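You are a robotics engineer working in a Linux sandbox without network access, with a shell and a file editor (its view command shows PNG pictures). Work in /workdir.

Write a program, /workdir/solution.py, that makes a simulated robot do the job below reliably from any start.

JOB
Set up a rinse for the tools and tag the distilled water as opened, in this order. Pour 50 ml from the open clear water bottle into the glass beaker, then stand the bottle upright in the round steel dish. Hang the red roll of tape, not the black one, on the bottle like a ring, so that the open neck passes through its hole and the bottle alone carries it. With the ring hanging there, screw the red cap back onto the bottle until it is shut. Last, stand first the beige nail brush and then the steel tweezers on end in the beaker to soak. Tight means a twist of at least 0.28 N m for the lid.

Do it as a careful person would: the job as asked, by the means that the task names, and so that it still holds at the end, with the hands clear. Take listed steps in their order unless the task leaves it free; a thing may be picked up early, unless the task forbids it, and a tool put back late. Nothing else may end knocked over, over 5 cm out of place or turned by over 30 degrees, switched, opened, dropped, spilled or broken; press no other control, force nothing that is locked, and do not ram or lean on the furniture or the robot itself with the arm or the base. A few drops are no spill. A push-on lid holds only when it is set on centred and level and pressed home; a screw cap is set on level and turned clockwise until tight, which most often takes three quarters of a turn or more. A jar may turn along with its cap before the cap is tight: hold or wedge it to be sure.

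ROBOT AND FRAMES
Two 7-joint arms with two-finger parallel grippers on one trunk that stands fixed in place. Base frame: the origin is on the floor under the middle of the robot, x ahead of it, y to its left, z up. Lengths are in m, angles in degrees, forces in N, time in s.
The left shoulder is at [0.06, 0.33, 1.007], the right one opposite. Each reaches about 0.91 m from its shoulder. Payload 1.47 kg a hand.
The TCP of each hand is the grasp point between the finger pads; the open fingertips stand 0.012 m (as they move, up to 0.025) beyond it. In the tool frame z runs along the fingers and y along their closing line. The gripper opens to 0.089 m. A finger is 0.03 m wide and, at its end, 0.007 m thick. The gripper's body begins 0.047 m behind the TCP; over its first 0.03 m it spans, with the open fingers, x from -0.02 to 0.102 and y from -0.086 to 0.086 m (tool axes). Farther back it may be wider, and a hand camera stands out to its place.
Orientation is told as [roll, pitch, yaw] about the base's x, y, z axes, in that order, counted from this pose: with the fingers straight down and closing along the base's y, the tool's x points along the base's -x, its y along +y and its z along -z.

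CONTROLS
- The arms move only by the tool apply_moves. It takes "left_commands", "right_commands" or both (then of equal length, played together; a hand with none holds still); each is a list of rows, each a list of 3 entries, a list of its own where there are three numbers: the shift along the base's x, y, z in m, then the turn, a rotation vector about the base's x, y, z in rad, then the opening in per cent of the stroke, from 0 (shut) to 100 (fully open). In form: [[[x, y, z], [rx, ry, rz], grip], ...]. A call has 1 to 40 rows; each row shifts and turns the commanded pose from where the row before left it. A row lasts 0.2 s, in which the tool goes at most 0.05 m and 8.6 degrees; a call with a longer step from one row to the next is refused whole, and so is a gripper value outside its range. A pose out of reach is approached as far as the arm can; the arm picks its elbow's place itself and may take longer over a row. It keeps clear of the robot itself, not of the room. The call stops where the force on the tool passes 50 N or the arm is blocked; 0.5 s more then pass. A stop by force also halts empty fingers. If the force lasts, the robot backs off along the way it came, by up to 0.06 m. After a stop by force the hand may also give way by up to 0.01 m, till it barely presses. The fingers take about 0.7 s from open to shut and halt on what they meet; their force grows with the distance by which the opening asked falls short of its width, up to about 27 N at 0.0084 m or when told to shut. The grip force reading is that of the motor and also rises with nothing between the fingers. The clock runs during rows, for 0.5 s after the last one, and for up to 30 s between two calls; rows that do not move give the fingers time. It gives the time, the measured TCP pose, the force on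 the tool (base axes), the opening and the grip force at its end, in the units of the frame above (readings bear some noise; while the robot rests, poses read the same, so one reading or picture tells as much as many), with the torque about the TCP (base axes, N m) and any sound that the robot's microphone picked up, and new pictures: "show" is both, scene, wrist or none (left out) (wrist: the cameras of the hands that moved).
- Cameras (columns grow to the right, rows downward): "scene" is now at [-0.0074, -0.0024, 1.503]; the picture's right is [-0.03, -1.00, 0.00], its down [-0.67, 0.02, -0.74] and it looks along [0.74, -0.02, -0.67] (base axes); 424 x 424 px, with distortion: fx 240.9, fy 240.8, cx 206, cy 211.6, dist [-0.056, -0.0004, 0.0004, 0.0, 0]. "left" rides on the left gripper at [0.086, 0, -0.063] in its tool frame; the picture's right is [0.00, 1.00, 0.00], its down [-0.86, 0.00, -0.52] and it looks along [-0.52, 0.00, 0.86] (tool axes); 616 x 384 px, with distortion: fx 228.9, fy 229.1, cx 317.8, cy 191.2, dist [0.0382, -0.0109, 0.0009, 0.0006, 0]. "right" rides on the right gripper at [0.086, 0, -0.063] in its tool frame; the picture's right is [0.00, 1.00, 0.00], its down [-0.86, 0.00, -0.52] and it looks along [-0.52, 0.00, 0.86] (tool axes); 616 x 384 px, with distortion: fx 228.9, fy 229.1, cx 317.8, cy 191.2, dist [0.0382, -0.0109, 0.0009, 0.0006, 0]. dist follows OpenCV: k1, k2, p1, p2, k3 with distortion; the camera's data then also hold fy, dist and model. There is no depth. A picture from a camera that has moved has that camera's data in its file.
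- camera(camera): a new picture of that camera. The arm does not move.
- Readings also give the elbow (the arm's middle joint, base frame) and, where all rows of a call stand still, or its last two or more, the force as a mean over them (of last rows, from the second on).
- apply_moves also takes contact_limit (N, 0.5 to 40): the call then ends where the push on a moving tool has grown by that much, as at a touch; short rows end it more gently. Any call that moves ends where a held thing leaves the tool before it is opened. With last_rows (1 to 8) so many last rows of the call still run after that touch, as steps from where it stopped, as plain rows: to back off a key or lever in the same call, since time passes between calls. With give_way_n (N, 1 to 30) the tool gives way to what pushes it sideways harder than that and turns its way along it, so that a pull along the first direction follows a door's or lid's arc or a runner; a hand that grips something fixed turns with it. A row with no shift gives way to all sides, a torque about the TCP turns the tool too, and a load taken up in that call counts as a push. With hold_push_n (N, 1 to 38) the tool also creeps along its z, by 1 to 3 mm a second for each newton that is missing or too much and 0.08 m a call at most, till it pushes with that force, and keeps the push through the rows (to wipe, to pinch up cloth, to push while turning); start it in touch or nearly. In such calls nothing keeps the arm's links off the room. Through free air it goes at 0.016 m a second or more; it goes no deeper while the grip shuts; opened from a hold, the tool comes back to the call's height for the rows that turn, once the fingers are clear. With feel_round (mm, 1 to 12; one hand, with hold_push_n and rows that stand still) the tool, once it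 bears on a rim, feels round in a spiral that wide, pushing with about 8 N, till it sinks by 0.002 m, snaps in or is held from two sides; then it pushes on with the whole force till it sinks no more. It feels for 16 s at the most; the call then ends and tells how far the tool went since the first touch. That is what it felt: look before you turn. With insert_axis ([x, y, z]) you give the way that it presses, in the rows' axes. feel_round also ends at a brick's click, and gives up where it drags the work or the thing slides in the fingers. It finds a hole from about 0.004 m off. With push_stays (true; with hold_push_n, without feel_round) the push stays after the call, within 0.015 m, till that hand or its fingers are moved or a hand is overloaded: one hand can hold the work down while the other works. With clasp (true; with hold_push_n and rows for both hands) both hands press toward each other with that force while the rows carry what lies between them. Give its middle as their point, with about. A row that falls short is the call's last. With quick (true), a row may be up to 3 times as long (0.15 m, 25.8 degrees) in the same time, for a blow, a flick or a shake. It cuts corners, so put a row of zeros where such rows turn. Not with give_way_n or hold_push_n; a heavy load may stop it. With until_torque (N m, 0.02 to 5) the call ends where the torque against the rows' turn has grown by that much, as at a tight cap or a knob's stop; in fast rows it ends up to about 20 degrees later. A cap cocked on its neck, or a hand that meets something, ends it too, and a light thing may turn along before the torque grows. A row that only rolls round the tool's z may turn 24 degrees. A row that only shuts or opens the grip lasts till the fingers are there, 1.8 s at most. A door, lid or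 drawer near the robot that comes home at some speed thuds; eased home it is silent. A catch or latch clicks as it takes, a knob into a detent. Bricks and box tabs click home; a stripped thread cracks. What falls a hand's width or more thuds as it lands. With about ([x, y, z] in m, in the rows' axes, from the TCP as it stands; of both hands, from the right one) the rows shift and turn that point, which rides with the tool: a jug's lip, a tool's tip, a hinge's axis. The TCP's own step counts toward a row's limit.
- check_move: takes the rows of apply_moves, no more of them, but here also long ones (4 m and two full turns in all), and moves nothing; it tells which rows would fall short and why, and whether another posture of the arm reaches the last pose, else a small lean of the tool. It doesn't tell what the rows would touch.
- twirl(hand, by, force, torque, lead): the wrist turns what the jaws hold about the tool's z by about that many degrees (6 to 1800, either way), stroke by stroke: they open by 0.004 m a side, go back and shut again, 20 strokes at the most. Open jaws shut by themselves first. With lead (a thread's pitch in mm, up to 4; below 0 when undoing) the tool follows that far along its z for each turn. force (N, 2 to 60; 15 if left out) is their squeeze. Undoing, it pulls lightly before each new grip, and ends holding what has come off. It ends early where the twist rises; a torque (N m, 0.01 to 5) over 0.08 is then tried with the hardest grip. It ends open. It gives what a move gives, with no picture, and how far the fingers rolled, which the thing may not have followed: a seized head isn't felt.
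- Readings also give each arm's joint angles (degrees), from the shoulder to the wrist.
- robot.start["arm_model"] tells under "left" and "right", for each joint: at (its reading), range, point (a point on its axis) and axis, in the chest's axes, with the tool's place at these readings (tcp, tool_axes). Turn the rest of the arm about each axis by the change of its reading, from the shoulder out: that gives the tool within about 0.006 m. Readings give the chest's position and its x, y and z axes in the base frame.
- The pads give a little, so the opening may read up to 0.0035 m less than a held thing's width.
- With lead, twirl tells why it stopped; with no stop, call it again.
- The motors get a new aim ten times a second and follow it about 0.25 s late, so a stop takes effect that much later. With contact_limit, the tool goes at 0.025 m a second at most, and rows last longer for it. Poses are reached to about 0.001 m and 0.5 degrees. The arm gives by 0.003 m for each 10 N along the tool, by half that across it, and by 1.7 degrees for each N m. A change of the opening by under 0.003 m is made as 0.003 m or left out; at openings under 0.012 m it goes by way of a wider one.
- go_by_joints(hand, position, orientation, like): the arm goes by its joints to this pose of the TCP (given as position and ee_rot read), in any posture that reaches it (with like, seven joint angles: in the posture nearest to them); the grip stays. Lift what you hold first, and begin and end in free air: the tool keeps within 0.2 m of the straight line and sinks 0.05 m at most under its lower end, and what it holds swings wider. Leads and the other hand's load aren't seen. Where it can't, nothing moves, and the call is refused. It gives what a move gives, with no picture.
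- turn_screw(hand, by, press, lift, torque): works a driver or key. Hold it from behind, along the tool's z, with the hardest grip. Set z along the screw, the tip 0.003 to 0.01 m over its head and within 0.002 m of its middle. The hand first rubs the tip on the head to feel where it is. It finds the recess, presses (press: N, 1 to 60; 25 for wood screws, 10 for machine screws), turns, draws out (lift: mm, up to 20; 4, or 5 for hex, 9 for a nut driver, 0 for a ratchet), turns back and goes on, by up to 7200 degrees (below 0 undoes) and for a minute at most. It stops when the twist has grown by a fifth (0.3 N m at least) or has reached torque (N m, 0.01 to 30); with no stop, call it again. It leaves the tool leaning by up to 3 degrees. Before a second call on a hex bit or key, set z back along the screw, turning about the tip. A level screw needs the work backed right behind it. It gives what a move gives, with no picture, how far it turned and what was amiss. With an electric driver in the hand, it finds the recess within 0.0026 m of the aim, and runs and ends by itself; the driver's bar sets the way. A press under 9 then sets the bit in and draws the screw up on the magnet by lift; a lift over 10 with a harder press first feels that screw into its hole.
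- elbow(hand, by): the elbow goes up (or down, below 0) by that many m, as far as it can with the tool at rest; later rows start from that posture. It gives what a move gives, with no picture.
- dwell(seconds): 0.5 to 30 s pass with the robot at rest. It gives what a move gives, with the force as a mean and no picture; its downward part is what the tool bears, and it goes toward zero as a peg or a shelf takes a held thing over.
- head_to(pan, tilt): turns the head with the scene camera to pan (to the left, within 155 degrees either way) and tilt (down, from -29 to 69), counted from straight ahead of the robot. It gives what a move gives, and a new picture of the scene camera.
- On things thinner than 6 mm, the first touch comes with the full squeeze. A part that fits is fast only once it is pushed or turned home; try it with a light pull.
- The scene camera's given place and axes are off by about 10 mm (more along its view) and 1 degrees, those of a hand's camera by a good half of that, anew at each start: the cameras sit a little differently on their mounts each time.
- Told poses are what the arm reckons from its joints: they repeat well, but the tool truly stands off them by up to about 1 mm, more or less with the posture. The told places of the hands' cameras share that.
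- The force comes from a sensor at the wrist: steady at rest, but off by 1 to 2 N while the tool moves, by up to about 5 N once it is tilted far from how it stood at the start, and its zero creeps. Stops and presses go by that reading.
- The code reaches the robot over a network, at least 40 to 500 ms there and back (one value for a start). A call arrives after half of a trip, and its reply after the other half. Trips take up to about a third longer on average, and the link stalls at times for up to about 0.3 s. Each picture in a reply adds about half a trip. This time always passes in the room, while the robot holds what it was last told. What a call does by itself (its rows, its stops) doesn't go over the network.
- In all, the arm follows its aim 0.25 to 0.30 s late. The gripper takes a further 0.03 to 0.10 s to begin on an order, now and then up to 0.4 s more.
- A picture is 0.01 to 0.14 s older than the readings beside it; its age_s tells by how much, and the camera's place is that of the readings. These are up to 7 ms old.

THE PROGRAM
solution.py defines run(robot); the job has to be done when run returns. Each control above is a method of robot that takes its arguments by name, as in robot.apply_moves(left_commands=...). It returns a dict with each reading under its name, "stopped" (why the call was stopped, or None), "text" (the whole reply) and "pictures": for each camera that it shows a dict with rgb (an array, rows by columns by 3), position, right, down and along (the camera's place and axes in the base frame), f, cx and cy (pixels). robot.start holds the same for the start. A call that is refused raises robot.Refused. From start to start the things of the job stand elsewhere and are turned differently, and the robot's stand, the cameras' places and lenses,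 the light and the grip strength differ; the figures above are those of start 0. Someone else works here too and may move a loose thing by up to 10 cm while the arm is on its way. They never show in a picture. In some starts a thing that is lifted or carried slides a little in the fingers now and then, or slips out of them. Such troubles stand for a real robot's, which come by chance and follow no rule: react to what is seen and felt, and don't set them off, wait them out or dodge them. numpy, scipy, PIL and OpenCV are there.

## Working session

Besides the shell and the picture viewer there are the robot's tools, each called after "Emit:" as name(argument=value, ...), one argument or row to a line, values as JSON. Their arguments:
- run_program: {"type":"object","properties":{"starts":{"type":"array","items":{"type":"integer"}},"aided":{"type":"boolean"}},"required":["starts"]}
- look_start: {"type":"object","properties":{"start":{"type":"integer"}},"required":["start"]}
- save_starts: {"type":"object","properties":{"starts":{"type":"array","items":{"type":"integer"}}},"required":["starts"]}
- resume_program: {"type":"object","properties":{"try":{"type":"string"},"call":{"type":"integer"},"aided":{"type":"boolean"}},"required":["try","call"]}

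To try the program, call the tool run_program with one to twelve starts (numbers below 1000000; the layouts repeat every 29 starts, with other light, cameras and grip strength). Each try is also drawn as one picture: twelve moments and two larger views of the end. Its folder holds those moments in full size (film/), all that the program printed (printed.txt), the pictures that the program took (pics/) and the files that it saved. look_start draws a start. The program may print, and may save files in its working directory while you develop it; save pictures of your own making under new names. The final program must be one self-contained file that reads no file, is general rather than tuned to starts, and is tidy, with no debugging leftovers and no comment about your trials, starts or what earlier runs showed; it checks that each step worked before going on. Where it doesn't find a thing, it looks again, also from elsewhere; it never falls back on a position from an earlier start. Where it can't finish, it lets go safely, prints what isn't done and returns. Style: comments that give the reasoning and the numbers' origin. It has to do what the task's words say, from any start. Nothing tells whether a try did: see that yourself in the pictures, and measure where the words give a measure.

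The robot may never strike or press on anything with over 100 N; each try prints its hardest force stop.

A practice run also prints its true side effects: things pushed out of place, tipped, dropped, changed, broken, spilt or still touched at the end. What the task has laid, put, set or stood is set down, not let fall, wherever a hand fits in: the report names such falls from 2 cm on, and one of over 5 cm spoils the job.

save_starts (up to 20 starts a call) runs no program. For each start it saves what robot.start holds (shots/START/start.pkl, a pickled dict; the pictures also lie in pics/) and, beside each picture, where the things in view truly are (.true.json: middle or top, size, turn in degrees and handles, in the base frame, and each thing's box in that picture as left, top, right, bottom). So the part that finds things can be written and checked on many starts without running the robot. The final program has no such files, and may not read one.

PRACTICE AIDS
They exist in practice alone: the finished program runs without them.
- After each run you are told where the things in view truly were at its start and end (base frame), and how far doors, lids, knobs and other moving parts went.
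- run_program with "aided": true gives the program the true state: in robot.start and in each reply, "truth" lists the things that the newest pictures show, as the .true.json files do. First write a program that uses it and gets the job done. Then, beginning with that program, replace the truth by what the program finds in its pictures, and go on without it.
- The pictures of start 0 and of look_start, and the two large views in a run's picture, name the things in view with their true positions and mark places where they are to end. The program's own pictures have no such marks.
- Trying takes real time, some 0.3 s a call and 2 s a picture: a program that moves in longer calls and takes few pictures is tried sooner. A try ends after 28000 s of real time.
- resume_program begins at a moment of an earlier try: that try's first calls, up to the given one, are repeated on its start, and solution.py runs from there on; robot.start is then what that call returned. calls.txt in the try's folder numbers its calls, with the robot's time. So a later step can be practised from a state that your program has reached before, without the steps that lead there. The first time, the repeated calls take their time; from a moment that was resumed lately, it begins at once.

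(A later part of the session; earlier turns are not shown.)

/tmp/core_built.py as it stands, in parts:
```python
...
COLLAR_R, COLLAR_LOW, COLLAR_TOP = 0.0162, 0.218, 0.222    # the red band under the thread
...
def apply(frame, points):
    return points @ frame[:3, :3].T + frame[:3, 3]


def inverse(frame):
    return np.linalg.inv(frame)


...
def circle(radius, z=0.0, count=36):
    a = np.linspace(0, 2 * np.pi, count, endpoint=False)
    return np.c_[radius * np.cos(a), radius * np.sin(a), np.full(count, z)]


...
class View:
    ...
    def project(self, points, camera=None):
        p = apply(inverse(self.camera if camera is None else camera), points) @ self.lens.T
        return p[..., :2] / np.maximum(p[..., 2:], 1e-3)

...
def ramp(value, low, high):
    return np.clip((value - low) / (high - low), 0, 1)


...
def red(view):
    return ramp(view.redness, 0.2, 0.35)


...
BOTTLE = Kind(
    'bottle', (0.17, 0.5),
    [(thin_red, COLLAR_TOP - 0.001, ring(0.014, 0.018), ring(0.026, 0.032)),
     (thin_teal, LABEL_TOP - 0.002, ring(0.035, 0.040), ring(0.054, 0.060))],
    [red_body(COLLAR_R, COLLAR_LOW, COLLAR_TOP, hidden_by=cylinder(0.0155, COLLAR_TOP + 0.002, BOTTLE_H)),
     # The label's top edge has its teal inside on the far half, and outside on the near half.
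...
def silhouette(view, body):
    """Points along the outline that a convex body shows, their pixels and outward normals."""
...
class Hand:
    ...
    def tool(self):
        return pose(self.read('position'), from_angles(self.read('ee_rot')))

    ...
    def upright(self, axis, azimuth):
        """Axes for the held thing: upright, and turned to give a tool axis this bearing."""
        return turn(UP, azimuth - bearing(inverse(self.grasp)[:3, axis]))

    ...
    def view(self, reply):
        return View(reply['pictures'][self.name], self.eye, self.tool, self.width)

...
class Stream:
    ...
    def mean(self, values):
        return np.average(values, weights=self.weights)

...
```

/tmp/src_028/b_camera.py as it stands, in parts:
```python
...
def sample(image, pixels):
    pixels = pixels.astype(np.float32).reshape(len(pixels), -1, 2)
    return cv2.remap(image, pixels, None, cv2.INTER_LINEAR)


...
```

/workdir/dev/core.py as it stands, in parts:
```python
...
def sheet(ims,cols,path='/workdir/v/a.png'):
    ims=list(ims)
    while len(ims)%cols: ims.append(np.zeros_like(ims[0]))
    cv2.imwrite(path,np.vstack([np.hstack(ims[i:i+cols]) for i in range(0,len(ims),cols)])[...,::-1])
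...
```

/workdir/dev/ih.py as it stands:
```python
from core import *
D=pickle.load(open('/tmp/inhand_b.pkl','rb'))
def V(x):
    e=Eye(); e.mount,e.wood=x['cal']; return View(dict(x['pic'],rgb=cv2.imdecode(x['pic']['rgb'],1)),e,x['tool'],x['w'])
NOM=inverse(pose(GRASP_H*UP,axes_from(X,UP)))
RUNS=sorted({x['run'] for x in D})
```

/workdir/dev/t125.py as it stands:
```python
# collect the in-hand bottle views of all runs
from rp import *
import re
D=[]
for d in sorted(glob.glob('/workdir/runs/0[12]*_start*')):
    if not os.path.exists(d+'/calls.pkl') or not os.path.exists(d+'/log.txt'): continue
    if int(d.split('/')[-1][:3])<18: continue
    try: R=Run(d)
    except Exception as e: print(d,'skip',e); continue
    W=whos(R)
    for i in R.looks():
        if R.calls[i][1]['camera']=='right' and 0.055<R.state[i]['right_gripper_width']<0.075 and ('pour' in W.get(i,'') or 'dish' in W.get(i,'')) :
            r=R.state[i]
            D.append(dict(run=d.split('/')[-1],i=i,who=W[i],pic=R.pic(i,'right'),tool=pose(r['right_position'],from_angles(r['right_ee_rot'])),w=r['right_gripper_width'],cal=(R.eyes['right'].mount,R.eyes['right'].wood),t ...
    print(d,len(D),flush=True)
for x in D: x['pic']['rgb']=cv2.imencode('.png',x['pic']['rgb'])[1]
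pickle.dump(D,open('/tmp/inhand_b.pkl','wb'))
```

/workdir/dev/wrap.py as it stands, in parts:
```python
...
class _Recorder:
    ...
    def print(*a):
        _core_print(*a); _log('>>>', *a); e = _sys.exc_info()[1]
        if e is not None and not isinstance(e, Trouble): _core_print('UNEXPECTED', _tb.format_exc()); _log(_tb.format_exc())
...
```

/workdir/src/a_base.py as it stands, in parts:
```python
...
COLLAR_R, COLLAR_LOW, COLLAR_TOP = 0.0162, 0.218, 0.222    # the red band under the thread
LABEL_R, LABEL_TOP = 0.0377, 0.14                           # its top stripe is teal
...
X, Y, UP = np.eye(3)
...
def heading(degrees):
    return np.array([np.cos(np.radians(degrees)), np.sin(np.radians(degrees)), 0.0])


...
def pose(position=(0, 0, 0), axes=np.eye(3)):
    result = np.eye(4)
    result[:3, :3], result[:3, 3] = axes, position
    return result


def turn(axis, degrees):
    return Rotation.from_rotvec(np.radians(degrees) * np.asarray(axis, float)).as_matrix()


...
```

View /workdir/v/a.png

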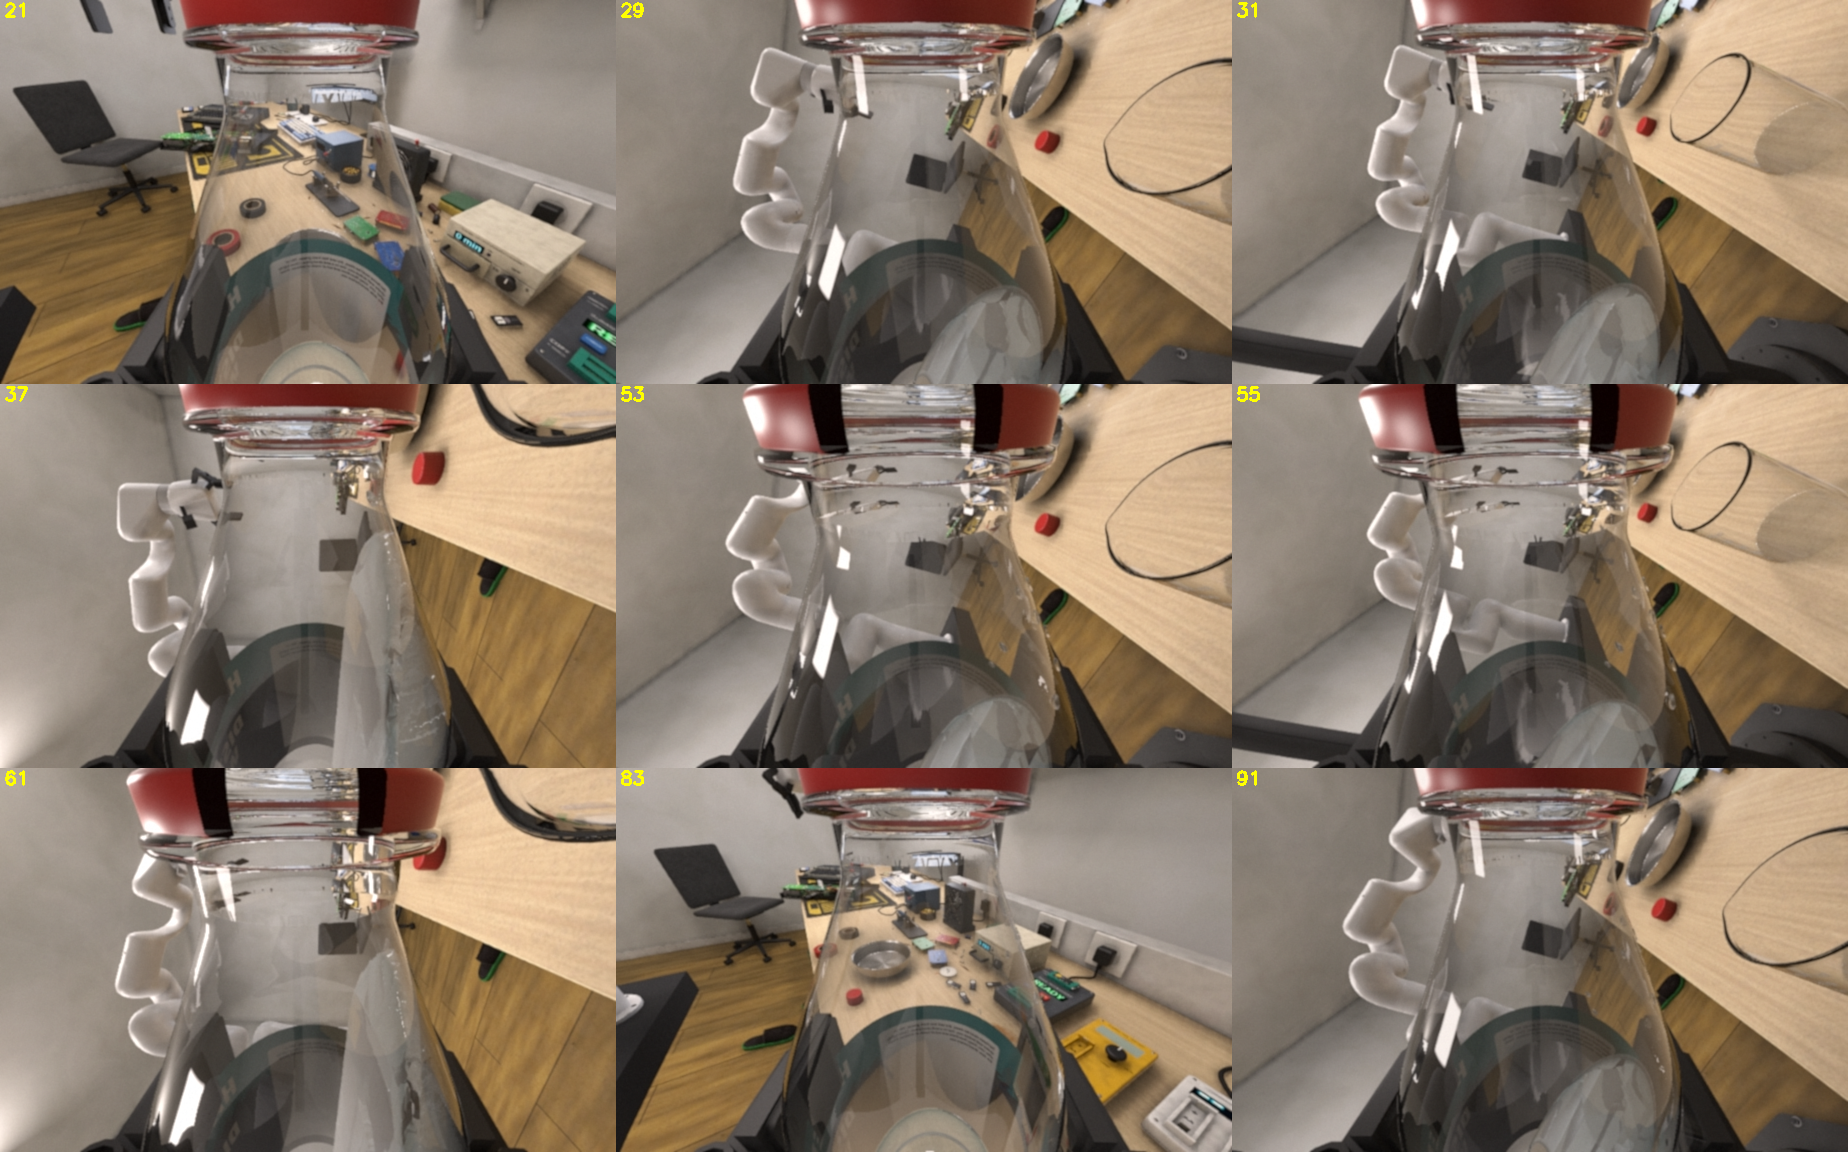

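```bash
cd /workdir; sed -n 1,75p src/a_base.py; grep -n "class View" -A75 src/b_camera.py | cut -d- -f2- | head -110; cat dev/core.py
```

```text
"""Pour 50 ml, stand the bottle in the dish, ring it with tape, cap it, and soak two tools.

The right hand pours, holds the bottle and moves the tools; the left hand brings the tape and
the cap. Everything is found with the two hand cameras, which are first calibrated against the
bench and the fingers. Lengths are in m, forces in N, and a pose is a 4 x 4 matrix.
"""
import copy
import warnings
from contextlib import suppress
from dataclasses import dataclass, replace
from functools import cached_property
from itertools import product

import cv2
import numpy as np
from scipy.sparse import coo_matrix
from scipy.sparse.csgraph import connected_components
from scipy.spatial.transform import Rotation

# Sizes of the bench and of the things on it, as measured. Heights count from a thing's foot.
BENCH = 0.75
BOTTLE_R, BOTTLE_H, SHOULDER_H, NECK_H = 0.038, 0.243, 0.16, 0.218
MOUTH_R = 0.014
COLLAR_R, COLLAR_LOW, COLLAR_TOP = 0.0162, 0.218, 0.222    # the red band under the thread
LABEL_R, LABEL_TOP = 0.0377, 0.14                           # its top stripe is teal
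BEAKER_R, BEAKER_H, BEAKER_FLOOR = 0.0355, 0.095, 0.004
DISH_R, DISH_H, DISH_FLOOR, DISH_FLOOR_R = 0.0755, 0.042, 0.014, 0.058
TAPE_R, TAPE_CORE_R, TAPE_H = 0.031, 0.0203, 0.019
CAP_R, CAP_H = 0.0175, 0.022
BRUSH = np.array([0.095, 0.036, 0.034])
TWEEZERS = np.array([0.120, 0.011, 0.009])

X, Y, UP = np.eye(3)
HANDS = ('left', 'right')
STROKE = 0.089
FINGERS_DOWN = np.diag([-1.0, 1.0, -1.0])                   # where roll, pitch and yaw are zero


class Trouble(Exception):
    """A step did not work; the message says how."""


class NoWay(Trouble):
    """No move was found that keeps clear of everything, so nothing has been touched."""


class Loose(Trouble):
    """The load is still in the fingers, but so badly that it has to be taken anew."""


class Refusal(Trouble):
    """The robot refused a call, so nothing has moved."""


# ------------------------------------------------------------------------------------ geometry

def unit(v):
    v = np.asarray(v, float)
    return v / np.linalg.norm(v, axis=-1, keepdims=True)


def heading(degrees):
    return np.array([np.cos(np.radians(degrees)), np.sin(np.radians(degrees)), 0.0])


def bearing(v):
    return np.degrees(np.arctan2(v[1], v[0]))


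def pose(position=(0, 0, 0), axes=np.eye(3)):
    result = np.eye(4)
    result[:3, :3], result[:3, 3] = axes, position
    return result


12:class View:
    """One undistorted picture of a hand camera, with the tool's pose when it was taken."""

    def __init__(self, picture, eye, tool, width):
        self.eye, self.tool, self.width = eye, tool, width
        self.lens = np.array([[picture['f'], 0, picture['cx']],
                              [0, picture['fy'], picture['cy']], [0, 0, 1.0]])
        self.told = pose(picture['position'],
                         np.column_stack([picture[k] for k in ('right', 'down', 'along')]))
        self.size = picture['rgb'].shape[1::-1]
        maps = cv2.initUndistortRectifyMap(self.lens, np.array(picture['dist'], float), None,
                                           self.lens, self.size, cv2.CV_32FC1)
        self.rgb = cv2.remap(picture['rgb'], *maps, cv2.INTER_CUBIC, None, cv2.BORDER_REPLICATE)
        self.covered = cv2.remap(np.ones(self.size[::-1], np.float32), *maps, cv2.INTER_LINEAR)

    @property
    def camera(self):
        return self.told @ self.eye.mount

    def project(self, points, camera=None):
        p = apply(inverse(self.camera if camera is None else camera), points) @ self.lens.T
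        return p[..., :2] / np.maximum(p[..., 2:], 1e-3)

    def rays(self, pixels):
        """Directions in the camera's own axes."""
        return np.c_[pixels, np.ones(len(pixels))] @ np.linalg.inv(self.lens).T

    def without(self, bodies):
        """This view, less what the bodies cover. Each is the hull of spheres (x, y, z, radius)."""
        ball = np.vstack([np.roll(circle(1.08, count=12), k, 1) for k in range(3)])
        other = copy.copy(self)
        other.clear = self.clear.copy()
        for spheres in bodies:
            points = (spheres[:, None, :3] + (spheres[:, None, 3:] + 0.003) * ball).reshape(-1, 3)
            points = points[apply(inverse(self.camera), points)[:, 2] > 0.01]
            if len(points):
                cv2.fillConvexPoly(other.clear, cv2.convexHull(self.project(points).astype(np.int32)), 0)
        return other

    @cached_property
    def clear(self):
        """1 where the picture shows the room, 0 on the hand's own fingers."""
        mask = self.covered.copy()
        tip, inner = tip_reach(self.width), self.width / 2
        plate = [[x, y, z] for x in (-0.016, 0.016) for y in (inner - 0.001, inner + 0.014)
                 for z in (tip - 0.002, tip - 0.05)]
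        link = [[x, y, z] for x in (-0.012, 0.016)
                for y, z in ((inner - 0.004, tip - 0.045), (inner + 0.016, tip - 0.04),
                             (0.06 + 0.6 * inner, tip - 0.075), (inner - 0.004, tip - 0.07))]
        for part in (plate, link):
            for side in (1, -1):
                pixels = self.project(apply(self.tool, np.array(part) * [1, side, 1]))
                cv2.fillConvexPoly(mask, cv2.convexHull(pixels.astype(np.int32)), 0)
        return mask

    # Colours are divided by that of the bench, which cancels the camera's cast: bare wood then
    # has equal channels in light and in shadow.
    @cached_property
    def colour(self):
        return cv2.GaussianBlur(self.rgb.astype(np.float32), (0, 0), 0.7) / self.eye.wood

    @cached_property
    def grey(self):
        return self.colour.mean(2)

    @cached_property
    def redness(self):
        r, g = self.colour[..., 0], self.colour[..., 1]
        return (r - g) / (r + g + 0.1)

    @cached_property
    def yellowness(self):
        g, b = self.colour[..., 1], self.colour[..., 2]
        return (g - b) / (g + b + 0.1)

    @cached_property
import glob,os,sys,pickle,time,json
_src=''.join(open(f).read() for f in sorted(glob.glob('/workdir/src/*.py')))
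open(f'/tmp/cb{os.getpid()}','w').write(_src); os.replace(f'/tmp/cb{os.getpid()}','/tmp/core_built.py')
sys.path.insert(0,'/tmp')
from core_built import *
import core_built as C
np.set_printoptions(precision=2,suppress=True,linewidth=180)
def tr(rep):
    t=rep['truth']
    return t['things'] if isinstance(t,dict) else t
def mkviews(L,eyes=None):
    eyes=eyes or {h:Eye() for h in HANDS}
    return [View(r['pictures'][h],eyes[h],pose(r[h+'_position'],from_angles(r[h+'_ee_rot'])),r[h+'_gripper_width']) for r in L for h in HANDS],eyes
def survey_views(f):
    L=pickle.load(open(f,'rb')); V,eyes=mkviews(L); cal=pickle.load(open('/workdir/dev/cal2.pkl','rb'))
    key=[k for k in cal if k.split('/')[-2]==f.split('/')[-2]][0]
    for h in HANDS: eyes[h].mount,eyes[h].wood=cal[key][h]
    return L,V
NAMES={BOTTLE:'distilled water bottle',BEAKER:'beaker',DISH:'parts dish',TAPE:'insulating tape',CAP:'lid',NAIL_BRUSH:'nail brush',STEEL_TWEEZERS:'tweezers'}
def overlay(v,kind,p,size=260,pad=1.5,label=''):
    B=np.vstack([apply(p,o.body) for o in kind.outlines])
    uv=np.clip(v.project(B[apply(inverse(v.camera),B)[:,2]>0.015]),0,v.size)
    if not len(uv) or np.ptp(uv,axis=0).max()<3: return np.zeros((size,size,3),np.uint8)
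    c=(uv.min(0)+uv.max(0))/2; r=np.ptp(uv,axis=0).max()/2*pad; s=size/(2*r)
    M=np.array([[s,0,size/2-s*c[0]],[0,s,size/2-s*c[1]]]); im=cv2.warpAffine(v.rgb,M,(size,size),flags=cv2.INTER_CUBIC)
    for o in kind.outlines:
        for q in np.clip(silhouette(v,apply(p,o.body))[1],-999,1999): cv2.circle(im,tuple(((q@M[:,:2].T+M[:,2])*16).astype(int)),12,(0,255,0),-1,cv2.LINE_AA,4)
    cv2.putText(im,label,(2,12),0,0.4,(255,255,0)); return im
def sheet(ims,cols,path='/workdir/v/a.png'):
    ims=list(ims)
    while len(ims)%cols: ims.append(np.zeros_like(ims[0]))
    cv2.imwrite(path,np.vstack([np.hstack(ims[i:i+cols]) for i in range(0,len(ims),cols)])[...,::-1])
def true_pose(T,k,near=None):
    tt=[t for t in T if t['name']==NAMES[k] and (k is not TAPE or t['size'][0]>0.058)]
    if not tt: return None
    t=tt[0]; return pose([*t.get('centre',t.get('top'))[:2],BENCH],turn(UP,t['yaw']))
```

```bash
cd /workdir/dev; export OMP_NUM_THREADS=1 OPENBLAS_NUM_THREADS=1; sed -i 's/0\[12\]\*_start/0[123]*_start/' t125.py; time python3 t125.py | tail -3; ls -la /tmp/inhand_b.pkl
```

```text
/workdir/runs/030_start342 800
/workdir/runs/030_start343 829
/workdir/runs/030_start344 847
-rw-r--r-- 1 agent agent 313793771 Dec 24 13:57 /tmp/inhand_b.pkl
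real	0m31.016s
user	0m31.034s
sys	0m2.364s
```

```bash
cd /workdir/dev; export OMP_NUM_THREADS=1 OPENBLAS_NUM_THREADS=1; cat > t130.py <<'E'
from ih import *
out=[]
for run in RUNS:
    x=[x for x in D if x['run']==run][0]; v=V(x); c=inverse(v.tool)@v.camera
    print(run,(1000*c[:3,3]).round(1),c[:3,2].round(2),round(v.lens[0,0]),round(v.lens[1,2]),v.project(apply(v.tool@NOM,np.array([-COLLAR_R,0,COLLAR_LOW]))).round())
    if run[:3]=='030':
        im=v.rgb.copy(); cv2.putText(im,run,(4,376),0,.6,(255,255,0),2)
        for o in BOTTLE.outlines:
            for q in np.clip(silhouette(v,apply(v.tool@NOM,o.body))[1],-999,1999): cv2.circle(im,tuple((q*16).astype(int)),16,(0,255,0),-1,cv2.LINE_AA,4)
        out.append(im)
sheet(out,3)
E
python3 t130.py | tail -32
```

```text
025_start300 [ 93.2  -3.6 -74.6] [-0.52 -0.01  0.86] 229 191 [335. 124.]
025_start301 [ 85.9   1.3 -65.6] [-0.51  0.    0.86] 229 191 [311.  99.]
025_start302 [ 83.9   0.3 -55. ] [-0.52 -0.01  0.86] 229 191 [317.  96.]
025_start303 [ 79.8  -5.1 -61.3] [-0.51 -0.01  0.86] 229 191 [349.  66.]
027_start308 [ 88.1  -0.5 -51.4] [-0.52  0.    0.85] 229 191 [320. 128.]
027_start309 [ 77.6  -4.9 -46.6] [-0.52  0.02  0.85] 229 191 [357.  49.]
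027_start310 [ 93.1  -1.5 -65.5] [-0.52  0.01  0.86] 229 191 [323. 134.]
027_start311 [ 85.1  -1.3 -60.1] [-0.52  0.    0.85] 229 191 [323.  96.]
029_start260 [ 81.6  -1.4 -54.2] [-0.52 -0.    0.85] 229 191 [328.  80.]
029_start323 [ 86.8  -0.1 -53.2] [-0.51 -0.    0.86] 229 191 [319. 119.]
029_start324 [ 80.   -3.  -70.8] [-0.52 -0.01  0.86] 229 191 [333.  64.]
029_start325 [ 83.9   4.  -56.6] [-0.52  0.    0.86] 229 191 [293.  95.]
029_start326 [ 83.4   2.5 -54.7] [-0.51 -0.    0.86] 229 191 [304.  95.]
029_start327 [ 88.    6.9 -61. ] [-0.52 -0.    0.85] 229 191 [281. 113.]
029_start328 [ 80.   -2.5 -57.9] [-0.52  0.01  0.86] 229 191 [331.  68.]
029_start329 [ 80.9  -3.3 -49.1] [-0.52 -0.    0.85] 229 191 [344.  77.]
029_start330 [ 90.2  -2.3 -56.2] [-0.52  0.    0.85] 229 191 [330. 132.]
029_start331 [ 88.5  -2.  -74.4] [-0.52 -0.    0.85] 229 191 [325. 103.]
029_start332 [ 83.8  -4.7 -63.3] [-0.51  0.    0.86] 229 191 [341.  89.]
029_start333 [ 88.6   2.2 -71. ] [-0.51  0.    0.86] 229 191 [307. 110.]
030_start325 [ 83.9   4.1 -56.6] [-0.52  0.    0.86] 229 191 [292.  95.]
030_start334 [ 81.5  -1.6 -66.3] [-0.52  0.01  0.86] 229 191 [324.  73.]
030_start335 [ 81.5  -5.6 -59.8] [-0.52 -0.01  0.85] 229 191 [353.  74.]
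030_start336 [ 99.8  -3.4 -69.8] [-0.52  0.    0.86] 229 191 [331. 155.]
030_start337 [ 88.1   1.7 -57.3] [-0.51  0.01  0.86] 229 191 [307. 121.]
030_start338 [ 81.6   0.2 -57.5] [-0.52  0.01  0.86] 229 191 [314.  79.]
030_start339 [ 83.   -0.5 -68.5] [-0.52  0.    0.86] 229 191 [320.  82.]
030_start340 [ 84.4  -0.5 -57.6] [-0.52  0.    0.85] 229 191 [320.  96.]
030_start341 [ 80.4   3.8 -55.3] [-0.52 -0.01  0.86] 229 191 [294.  72.]
030_start342 [ 85.9  -4.6 -57.8] [-0.52 -0.    0.86] 229 191 [345. 107.]
030_start343 [ 77.4   4.8 -43.8] [-0.52 -0.02  0.86] 229 191 [276.  46.]
030_start344 [ 85.3  -4.3 -52.5] [-0.52 -0.    0.86] 229 191 [347. 109.]
```

View /workdir/v/a.png

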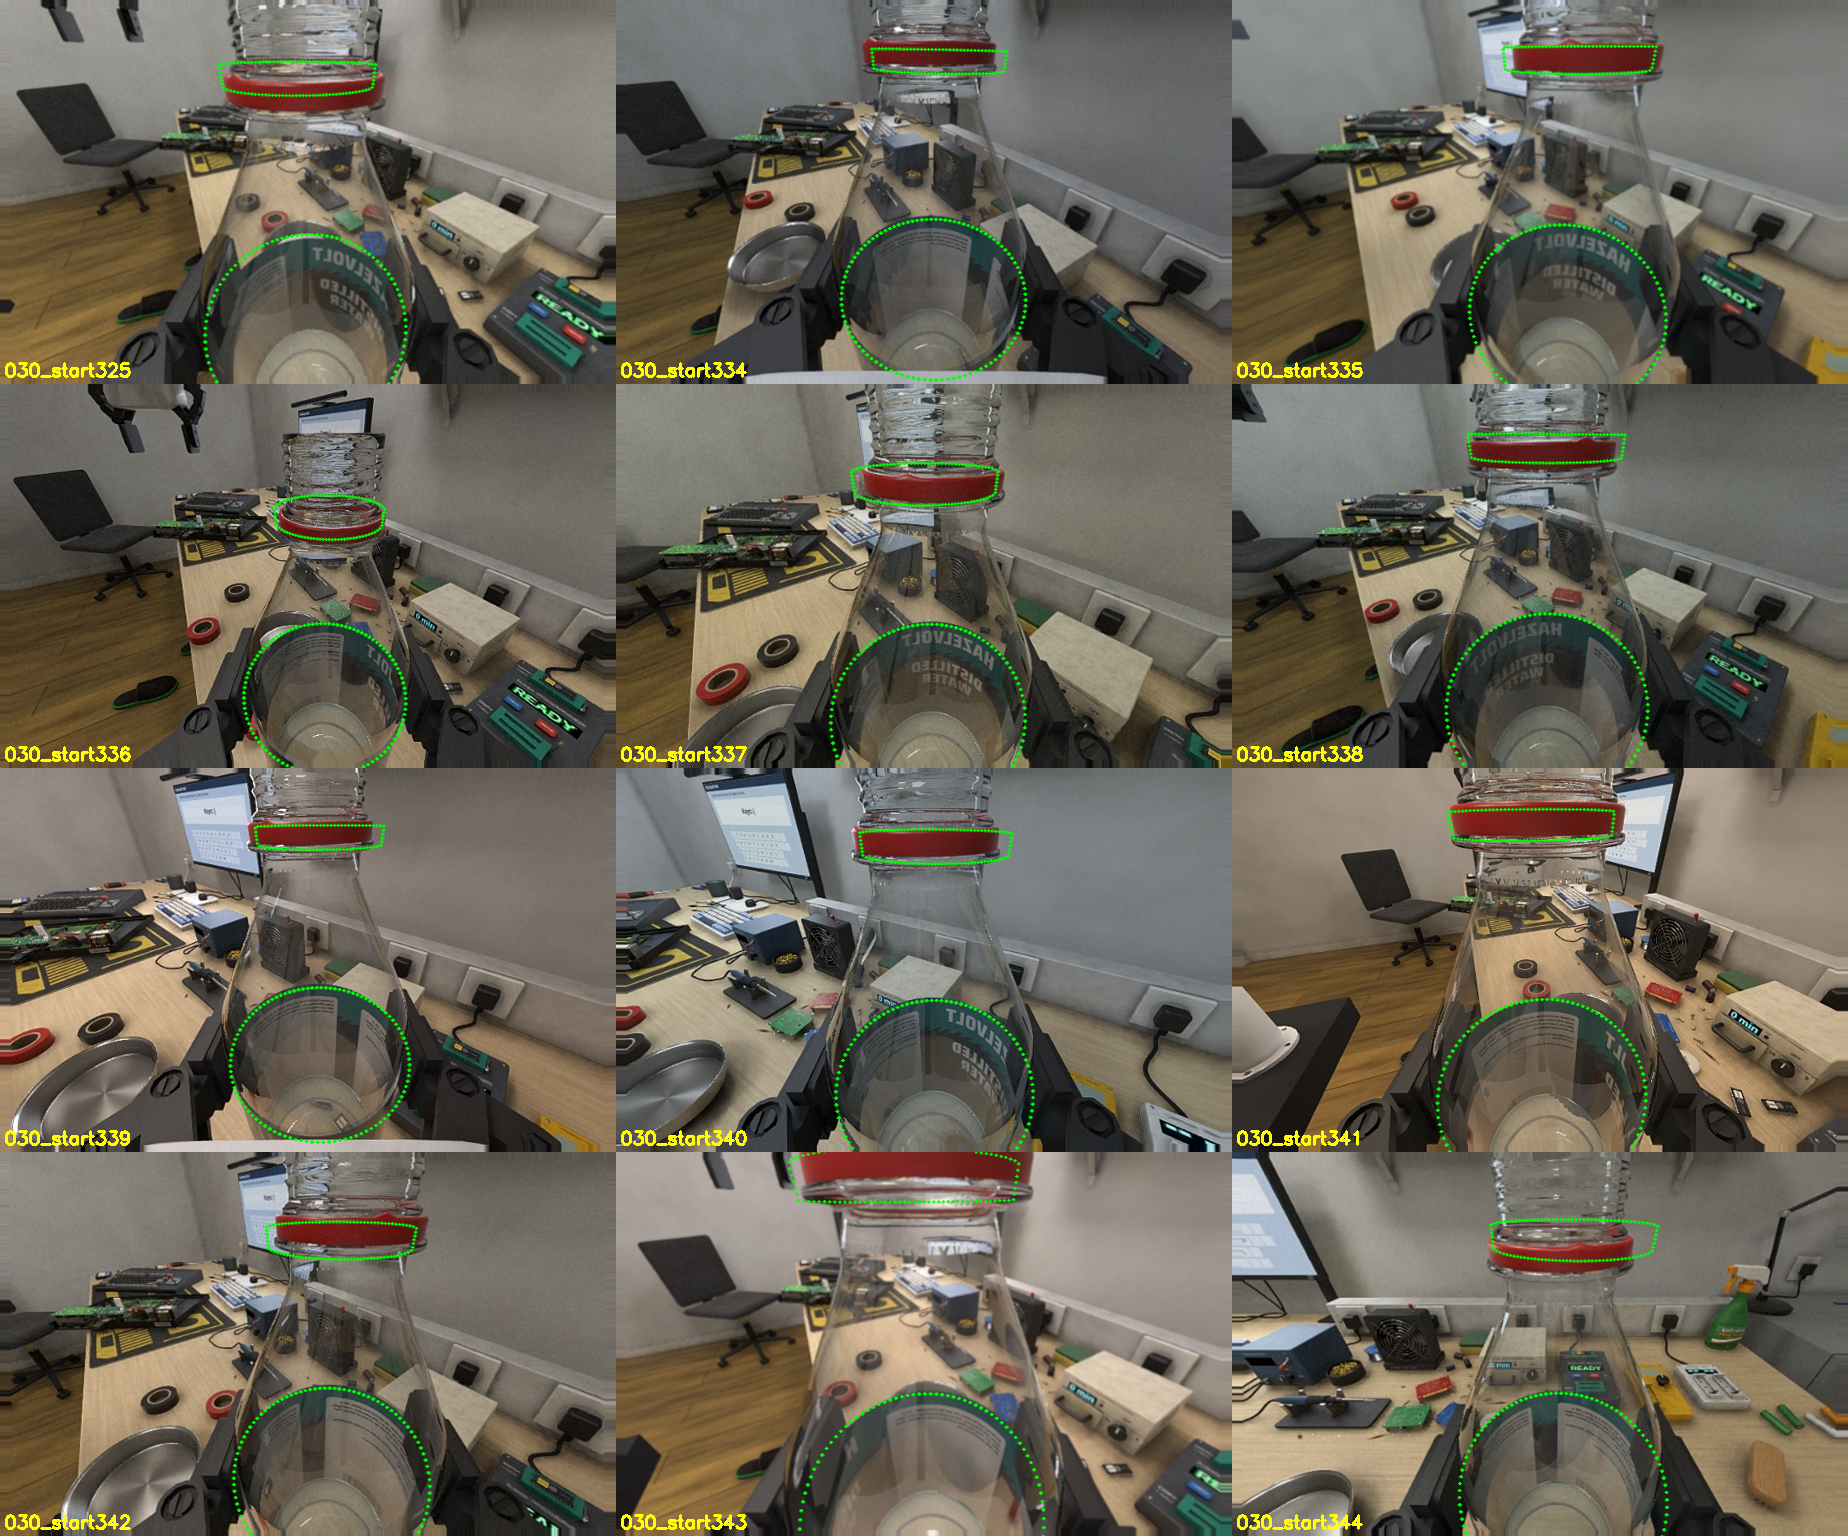

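```bash
cd /workdir/dev; export OMP_NUM_THREADS=1 OPENBLAS_NUM_THREADS=1; grep -n "^def sample" -A12 ../src/b_camera.py; grep -n "^def circle" -A6 ../src/a_base.py; grep -n "^def apply" -A4 ../src/a_base.py; grep -n "^def turn" -A4 ../src/a_base.py; cat > t131.py <<'E'
from ih import *
def arc(radius,height,angles):
    return np.array([radius*heading(a)+height*UP for a in angles])
def bottle_in_hand(view,upright):
    """upright: pose of the bottle as it was taken, x away from the camera"""
    near=np.linspace(115,245,14); sides=[105,255]
    mid=(COLLAR_LOW+COLLAR_TOP)/2
    inside=np.vstack([arc(COLLAR_R,COLLAR_LOW+0.001,near),arc(COLLAR_R,COLLAR_TOP-0.001,near)]+[arc(COLLAR_R-0.0008,mid,sides)]*7)
    outside=np.vstack([arc(COLLAR_R,COLLAR_LOW-0.001,near),arc(COLLAR_R,COLLAR_LOW-0.002,near)]+[arc(COLLAR_R+0.0012,mid,sides)]*7)
    shifts=np.array(list(product(np.arange(-20,21,1.0),np.arange(-4,5),np.arange(-60,11))))/1000
    im=red(view)
    def S(p):
        px=view.project(apply(upright,p+shifts[:,None]))
        return sample(im,px).mean(1)
    sc=S(inside)-S(outside); k=np.argmax(sc); shift=shifts[k]
    collar=shift+mid*UP
    pitches=np.arange(-25,25.1,0.25)
    poses=[upright@pose(collar,turn(Y,p))@pose(-mid*UP) for p in pitches]
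    far=np.linspace(-70,70,29); teal=ramp(-view.redness,0.05,0.3)
    a,b=(sample(teal,view.project(np.array([apply(p,arc(LABEL_R,LABEL_TOP+d,far)) for p in poses]))).mean(1) for d in (-0.002,0.002))
    j=np.argmax(a-b)
    return shift,sc[k],pitches[j],(a-b)[j],(a-b)[abs(pitches-pitches[j])>4].max(),poses[j]
if __name__=='__main__':
  res={}
  for run in RUNS[int(sys.argv[1])::2]:
    S=[bottle_in_hand(v,v.tool@NOM) for x in D if x['run']==run for v in [V(x)]]
    res[run]=S
    print(run[:3]+run[9:],' '.join(f'{1000*s[0][2]:.0f},{1000*s[0][0]:.0f},{s[2]:.0f}' for s in S),f'| {min(s[1] for s in S):.2f} {min(s[3] for s in S):.2f} {max(s[4] for s in S):.2f}',flush=True)
  pickle.dump(res,open(f'/tmp/t131_{sys.argv[1]}.pkl','wb'))
E
(python3 t131.py 0 > /tmp/o0 & python3 t131.py 1 > /tmp/o1; wait); sort /tmp/o0 /tmp/o1
```

```text
114:def sample(image, pixels):
115-    pixels = pixels.astype(np.float32).reshape(len(pixels), -1, 2)
116-    return cv2.remap(image, pixels, None, cv2.INTER_LINEAR)
117-
118-
119-def edge_offsets(image, pixels, normals, reach, scale=None):
120-    """How far along each normal the image falls most steeply (in px), and by how much."""
121-    steps = np.arange(-reach - 1.5, reach + 1.6, 0.5)
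122-    profile = sample(image, pixels[:, None] + steps[:, None] * normals[:, None])
123-    fall = profile[:, :-4] - profile[:, 4:]
124-    return peak_offsets(fall, steps[2:-2], reach)
125-
126-
137:def circle(radius, z=0.0, count=36):
138-    a = np.linspace(0, 2 * np.pi, count, endpoint=False)
139-    return np.c_[radius * np.cos(a), radius * np.sin(a), np.full(count, z)]
140-
141-
142-def tip_reach(width):
143-    """How far the fingertips stand beyond the TCP; they swing on an arc (felt on the bench)."""
114:def apply(frame, points):
115-    return points @ frame[:3, :3].T + frame[:3, 3]
116-
117-
118-def inverse(frame):
76:def turn(axis, degrees):
77-    return Rotation.from_rotvec(np.radians(degrees) * np.asarray(axis, float)).as_matrix()
78-
79-
80-def nudge(six):
018220 0,6,2 -3,18,6 -2,14,4 -2,14,4 1,5,2 0,7,2 | 0.70 0.10 0.07
018221 1,8,2 0,13,6 -1,14,6 -1,12,5 1,11,4 1,10,4 | 0.69 0.09 0.18
018222 0,6,3 -3,20,8 -1,12,5 -1,13,6 0,8,4 0,8,4 | 0.65 0.08 0.06
018223 -1,8,3 -1,12,5 -2,14,6 -2,13,5 -3,0,0 -3,-1,0 | 0.73 0.09 0.05
018224 -1,7,2 -2,14,6 -2,11,4 -2,12,4 -1,7,3 -1,6,3 | 0.75 0.08 0.04
018225 -1,9,4 -4,19,7 -5,20,7 -4,19,7 -1,9,4 -1,8,3 | 0.66 0.10 0.02
018226 -2,7,3 -5,20,7 -5,18,7 -5,18,7 -2,9,4 -1,9,4 | 0.68 0.11 0.03
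018227 3,3,2 0,20,7 0,19,7 2,11,4 3,5,2 3,3,2 | 0.81 0.13 0.11
019229 0,9,3 0,16,6 1,6,2 0,9,3 1,7,3 0,7,3 | 0.69 0.09 0.06
019230 0,6,2 0,9,4 -3,13,5 -2,11,4 0,7,3 -1,7,3 | 0.76 0.08 0.20
019231 1,5,2 -1,20,9 0,12,6 0,12,6 -1,2,1 0,2,1 | 0.86 0.10 0.08
019244 0,6,2 -3,16,6 -2,13,4 -1,10,4 0,5,2 0,6,2 | 0.74 0.10 0.05
019245 -1,6,2 -6,19,6 -4,15,5 -4,14,5 -1,7,2 -1,6,2 | 0.71 0.13 0.04
019246 1,7,3 -1,20,8 0,11,4 0,13,5 1,7,4 1,8,4 | 0.75 0.12 0.06
019247 0,7,2 -2,20,10 -2,10,5 -2,9,5 -5,-8,-0 -4,-8,0 | 0.87 0.09 0.06
020248 1,3,2 -1,20,9 1,8,4 2,4,2 1,4,2 2,3,2 | 0.75 0.07 0.11
020249 -1,8,3 -2,12,6 -3,14,6 -3,14,6 -1,8,3 -1,8,3 | 0.67 0.09 0.08
020250 0,5,2 -1,5,2 -2,12,4 -2,12,4 -1,7,3 0,5,2 | 0.74 0.10 0.16
020251 -2,12,3 -3,16,6 -4,18,7 -4,18,7 -2,12,4 -1,11,3 | 0.63 0.07 0.06
020252 -2,7,2 -4,13,4 -4,12,4 -4,13,4 -3,10,3 -3,9,3 | 0.75 0.07 0.03
020253 -2,9,3 -5,16,5 -5,20,7 -4,15,5 -2,8,3 -1,7,2 | 0.65 0.09 0.04
020254 2,6,3 1,20,8 2,15,6 2,14,6 2,6,3 2,7,3 | 0.68 0.10 0.03
020257 -3,12,4 -1,11,4 -3,19,6 -3,19,7 -3,18,7 -1,12,4 -1,12,4 | 0.65 0.11 0.13
021258 0,8,4 0,14,7 0,7,4 0,6,3 -4,-1,2 -4,-1,2 | 0.66 0.07 0.06
021259 0,7,2 -2,10,4 -3,8,4 -2,7,3 -6,2,0 -6,1,0 | 0.78 0.07 0.10
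021260 -4,1,1 -9,16,6 -10,20,8 -9,18,8 -4,-6,1 -5,-6,1 | 0.88 0.08 0.08
021261 -1,9,3 -3,15,6 -4,15,6 -4,16,6 -2,7,2 -2,6,2 | 0.67 0.09 0.10
0221 2,6,4 1,20,8 1,20,8 2,13,6 1,19,8 2,13,6 1,20,8 1,19,8 1,20,8 2,12,6 2,12,6 1,20,8 2,13,6 2,13,6 | 0.81 0.10 0.06
0222 -1,8,3 -3,12,5 -3,12,5 -3,11,4 -3,12,4 -4,14,6 -3,10,4 -3,11,5 -3,9,4 -3,9,4 -4,12,5 -4,12,5 -3,8,4 -3,9,5 | 0.70 0.05 0.09
0223 -1,7,3 -2,17,7 -1,5,2 -2,10,4 -2,9,4 -1,5,2 -1,6,3 -1,7,3 -2,9,4 -2,10,4 -2,10,4 -2,8,3 -2,10,4 -1,6,3 | 0.65 0.09 0.09
0224 -2,8,2 -5,15,5 -6,14,5 -7,12,4 -6,11,4 -5,11,4 -6,12,4 -6,12,4 -6,13,4 -6,13,4 -6,13,4 -6,13,4 -6,12,4 -6,12,4 | 0.69 0.08 0.06
02310 1,6,3 -4,17,7 -1,6,3 -4,18,7 -1,6,3 -4,17,6 -3,14,6 -3,15,6 -4,18,7 -4,17,7 | 0.63 0.08 0.03
02311 1,5,3 0,11,5 0,8,4 -1,15,6 -1,11,4 -4,20,8 -1,14,6 -2,16,6 -1,12,5 -1,14,6 | 0.60 0.08 0.02
0233 0,7,3 -1,17,7 -1,9,4 -2,20,8 -1,10,4 -3,19,7 -3,20,8 -2,20,8 -3,20,7 0,8,4 | 0.56 0.09 0.09
0235 -4,5,0 -8,12,2 -9,14,3 -12,20,4 -9,14,3 -8,8,0 -9,4,-1 -14,10,2 -15,2,-2 -15,1,-1 | 0.66 0.05 0.11
0236 -2,5,2 -3,14,5 -2,11,4 -7,12,5 -3,3,2 -7,12,5 -9,20,8 -7,12,5 -8,14,6 -7,11,4 | 0.67 0.08 0.12
0237 1,6,3 -1,20,10 -1,12,6 -1,20,8 -1,13,6 -1,20,9 -1,20,9 -1,20,9 -1,19,9 -1,20,9 | 0.72 0.13 0.02
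0238 0,7,4 -3,15,6 -2,12,4 -3,13,5 -1,9,4 -3,16,6 -4,20,8 -3,14,5 -4,20,8 -3,15,6 | 0.67 0.11 0.07
0239 0,5,2 -2,20,8 0,11,5 -2,20,8 0,10,4 -3,20,8 -2,20,8 -2,20,8 -2,20,8 -3,20,8 | 0.64 0.10 0.11
02412 -1,6,2 -2,14,5 -2,11,4 -2,12,5 -2,12,5 -1,10,4 -1,11,4 -2,12,5 -2,12,5 -2,13,5 -2,12,4 -2,13,6 -2,12,5 -2,12,5 -2,13,5 -2,12,5 -2,12,5 -2,11,4 -3,15,6 -2,13,5 -2,13,5 -2,13,5 -2,13,5 | 0.71 0.07 0.05
02413 0,5,1 0,11,4 -1,11,4 0,11,4 0,11,5 0,11,5 0,11,4 -3,20,8 -3,20,8 -3,20,7 0,11,5 -3,20,8 -3,20,7 -3,20,7 -3,20,7 1,8,4 -3,20,7 0,11,4 0,11,4 -3,20,7 1,8,4 0,10,4 -3,20,8 | 0.66 0.08 0.04
02414 0,8,3 -1,20,8 -1,14,6 -1,19,8 -1,20,8 -1,20,8 -1,20,8 -1,19,8 -1,18,7 -1,20,8 -1,20,8 -1,19,8 -2,20,8 -1,20,8 -2,20,7 -1,20,8 -1,20,8 -1,20,8 -2,20,8 -1,20,8 -1,20,8 -1,20,8 -1,20,8 | 0.66 0.13 0.05
02415 -2,9,2 -5,10,2 -6,15,4 -5,8,2 -6,10,2 -5,7,1 -5,8,2 -5,5,1 -5,5,1 -6,6,1 -6,6,1 -5,6,1 -5,5,0 -13,18,4 -14,20,5 -14,20,4 -14,19,4 -13,13,5 -14,15,6 -14,14,6 -14,14,5 -13,14,6 -14,16,6 | 0.76 0.13 0.08
025300 -1,6,3 -4,15,6 -4,16,6 -5,17,6 -5,15,5 -6,17,6 -4,13,4 -6,17,6 -6,18,6 -6,17,6 -6,18,6 -5,14,4 -5,16,6 -2,4,1 -2,4,0 | 0.63 0.08 0.07
025301 -3,10,3 -3,9,4 -4,11,4 -5,13,5 -4,11,4 -8,7,2 -7,4,2 -8,7,2 -6,4,2 -8,6,2 -7,5,2 -8,7,2 -7,6,2 -5,-1,2 -4,-2,2 | 0.72 0.08 0.02
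025302 0,5,2 -2,19,8 -3,20,7 -1,10,5 -2,20,8 -1,11,6 -3,20,7 -1,11,5 -3,20,7 -1,11,5 -3,20,7 -1,10,4 -2,20,8 1,6,2 1,5,2 | 0.67 0.07 0.05
025303 0,6,3 -2,20,9 -3,20,8 -2,15,7 -2,19,8 -2,15,6 -1,8,4 -2,16,7 -3,19,7 -2,14,6 -3,20,8 0,5,2 0,7,2 | 0.61 0.09 0.06
027308 1,6,3 1,4,2 1,4,2 | 0.97 0.47 0.12
027309 -1,6,2 -1,7,3 -1,7,3 | 0.99 0.47 0.06
027310 0,8,3 0,7,3 0,6,3 | 0.99 0.42 0.04
027311 -1,4,2 -1,2,2 0,3,2 | 0.99 0.46 0.05
029260 -37,0,2 1,9,3 -2,20,8 -3,20,7 -3,20,7 -3,20,7 -2,20,8 -2,20,8 -3,20,7 -3,20,8 -4,20,8 -3,18,7 -4,20,8 -3,16,6 0,2,1 -1,2,0 | 0.79 0.07 0.05
029323 -1,7,2 -5,19,6 -9,18,6 -6,7,2 -9,18,6 -5,5,2 -9,17,5 -6,6,2 -10,18,6 -6,6,2 -9,18,6 -6,6,2 -9,16,5 -4,-5,1 -3,-6,1 | 0.74 0.09 0.06
029324 -1,8,4 -3,19,8 -3,16,6 -3,14,6 -3,20,8 -8,11,4 -9,20,7 -8,13,4 -11,18,6 -9,0,0 -12,12,4 -9,-1,0 -13,18,7 -4,-7,2 -5,-7,1 | 0.62 0.09 0.02
029325 -24,-11,-7 -28,-13,-8 -31,-11,-9 -30,-11,-5 -28,-13,-7 -30,-11,-6 -28,-13,-8 -30,-12,-5 -31,-11,-9 -33,-9,-6 -28,-13,-8 -30,-12,-6 -31,-11,-9 -30,-12,-6 -28,-13,-8 -31,-12,-6 -31,-11,-9 -29,-12,-6 -32,-10,-8 -29,-12,-5 -31,-11,4 -33,-9,-6 -31,-11,3 -44,-16,-16 -55,8,-8 -43,-17,-17 -51,3,-8 -43,-17,-17 -60,12,-6 -60,0,-12 -60,13,-6 -59,1,-11 -60,-2,-14 -52,4,-6 -54,-6,-11 -60,11,-4 -54,-2,-8 | 0.18 0.01 0.02
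029326 2,5,3 0,20,8 0,20,8 0,20,8 0,20,8 0,20,8 0,20,9 0,20,8 1,20,9 0,20,8 0,20,8 -1,20,8 0,19,8 1,2,1 0,3,1 | 0.83 0.14 0.03
029327 2,4,2 -2,20,7 -2,20,8 -1,13,5 -2,20,7 0,10,4 -2,20,8 0,11,5 -2,20,7 0,10,5 -2,20,8 1,5,2 1,6,3 | 0.71 0.08 0.03
029328 1,7,3 -2,20,8 -2,20,7 -1,13,5 -2,20,8 -1,12,5 -2,20,8 -1,13,5 -2,20,8 -1,12,5 -2,20,8 -1,13,5 -1,19,8 0,7,2 1,7,3 | 0.62 0.10 0.09
029329 2,4,3 0,20,11 0,20,10 1,8,5 0,20,10 0,11,6 1,20,10 1,11,6 0,20,10 0,18,10 0,20,10 0,11,6 0,20,10 2,4,3 1,4,2 | 0.70 0.06 0.07
029330 1,5,2 -2,20,7 2,11,5 1,12,4 2,10,4 1,12,4 2,10,4 1,12,4 2,11,5 1,13,4 -2,20,8 1,11,4 2,10,4 1,5,2 2,5,2 | 0.63 0.08 0.06
029331 -1,9,2 -5,18,6 -4,19,6 -5,20,6 -4,17,6 -5,20,6 -4,18,6 -5,20,6 -4,17,6 -5,20,6 -4,20,7 -5,19,6 -4,20,7 -2,11,4 -1,11,3 | 0.58 0.08 0.05
029332 0,6,3 -1,19,9 -2,19,8 0,12,6 -1,20,9 -1,14,7 -2,20,8 -1,15,7 -2,20,8 1,4,3 0,6,3 | 0.62 0.08 0.06
029333 -1,9,4 -2,9,3 -3,10,4 -3,16,6 -3,10,3 -3,15,5 -2,8,3 -3,16,6 -2,8,2 -3,16,6 -2,9,3 -3,15,6 -2,8,2 -1,9,3 -1,11,4 | 0.82 0.13 0.05
030325 -3,1,1 -8,15,8 -10,20,10 -2,-4,2 -9,17,9 -9,18,8 -8,15,8 -3,-1,3 -9,17,8 -9,18,8 -7,12,7 -2,-7,0 -3,-6,0 | 0.68 0.05 0.12
030334 1,7,3 0,20,9 0,20,10 1,8,5 0,20,9 1,8,5 0,20,9 1,8,5 0,20,9 1,8,5 0,20,9 1,4,3 -3,-1,2 | 0.78 0.11 0.02
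030335 0,5,3 1,13,6 1,13,7 1,11,6 1,15,8 1,12,6 1,13,7 1,10,5 1,13,7 1,11,6 1,14,8 1,6,4 1,5,3 | 0.62 0.09 0.17
030336 -4,6,0 -7,9,1 -7,8,2 -8,10,1 -6,7,1 -11,16,2 -7,9,2 -11,15,2 -8,11,2 -8,1,-0 -16,4,-2 -13,0,-2 -17,6,-2 -14,1,-2 -16,5,-2 -4,-13,-4 -6,-11,-5 | 0.76 0.04 0.06
030337 -1,6,2 -1,13,4 -1,11,4 -2,13,4 -1,10,4 -2,13,4 -1,14,5 -2,13,4 -1,13,5 0,7,3 0,7,3 | 0.65 0.07 0.10
030338 -1,6,3 -3,20,8 -3,20,7 -2,14,6 -3,20,8 -2,13,5 -3,20,8 -2,13,5 -3,20,7 -2,14,5 -3,20,8 -2,14,6 -3,20,8 -2,7,3 -1,6,3 | 0.68 0.11 0.07
030339 1,7,3 -1,20,8 -1,20,8 -1,16,7 -1,19,8 -1,16,6 -2,20,7 -1,18,8 -2,20,7 -1,18,7 -2,20,7 -1,16,6 -1,20,8 -1,15,6 -1,20,8 1,9,4 1,10,4 | 0.67 0.07 0.05
030340 0,7,2 -1,20,8 -1,16,6 0,14,6 -1,18,6 -1,17,8 -1,17,6 0,13,6 -2,19,7 -1,14,6 -2,20,8 -1,15,6 -2,20,7 -1,14,6 -2,20,7 0,8,3 1,9,4 | 0.61 0.08 0.08
030341 1,2,2 -1,16,8 0,14,8 -2,20,9 -1,12,6 -1,15,7 -1,13,6 -1,16,8 -1,12,6 -2,19,9 -1,12,6 0,0,1 0,0,0 | 0.83 0.10 0.02
030342 2,4,2 0,16,8 -1,16,6 0,10,4 0,15,6 1,10,4 -1,17,7 1,10,4 0,15,6 1,9,4 -1,16,6 2,5,3 2,4,3 | 0.71 0.08 0.03
030343 2,9,4 3,15,8 3,15,8 3,16,9 -1,-1,4 0,-1,4 -1,-6,2 3,15,7 4,20,11 2,1,2 4,13,8 2,3,2 3,13,7 3,14,8 2,14,7 -2,4,2 -3,6,3 -2,1,4 -2,2,4 -2,-5,2 2,4,3 3,15,8 3,15,8 3,15,8 3,15,8 3,18,10 3,16,9 3,14,7 2,4,2 | 0.42 0.06 0.14
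030344 -4,10,2 -2,9,2 -4,10,2 -4,9,2 -5,17,4 -4,11,2 -5,17,4 -4,10,2 -5,17,4 -6,20,6 -5,17,4 -4,9,1 -5,16,4 -4,10,2 -5,16,4 -4,8,1 -2,9,2 -3,10,2 | 0.68 0.11 0.08
```

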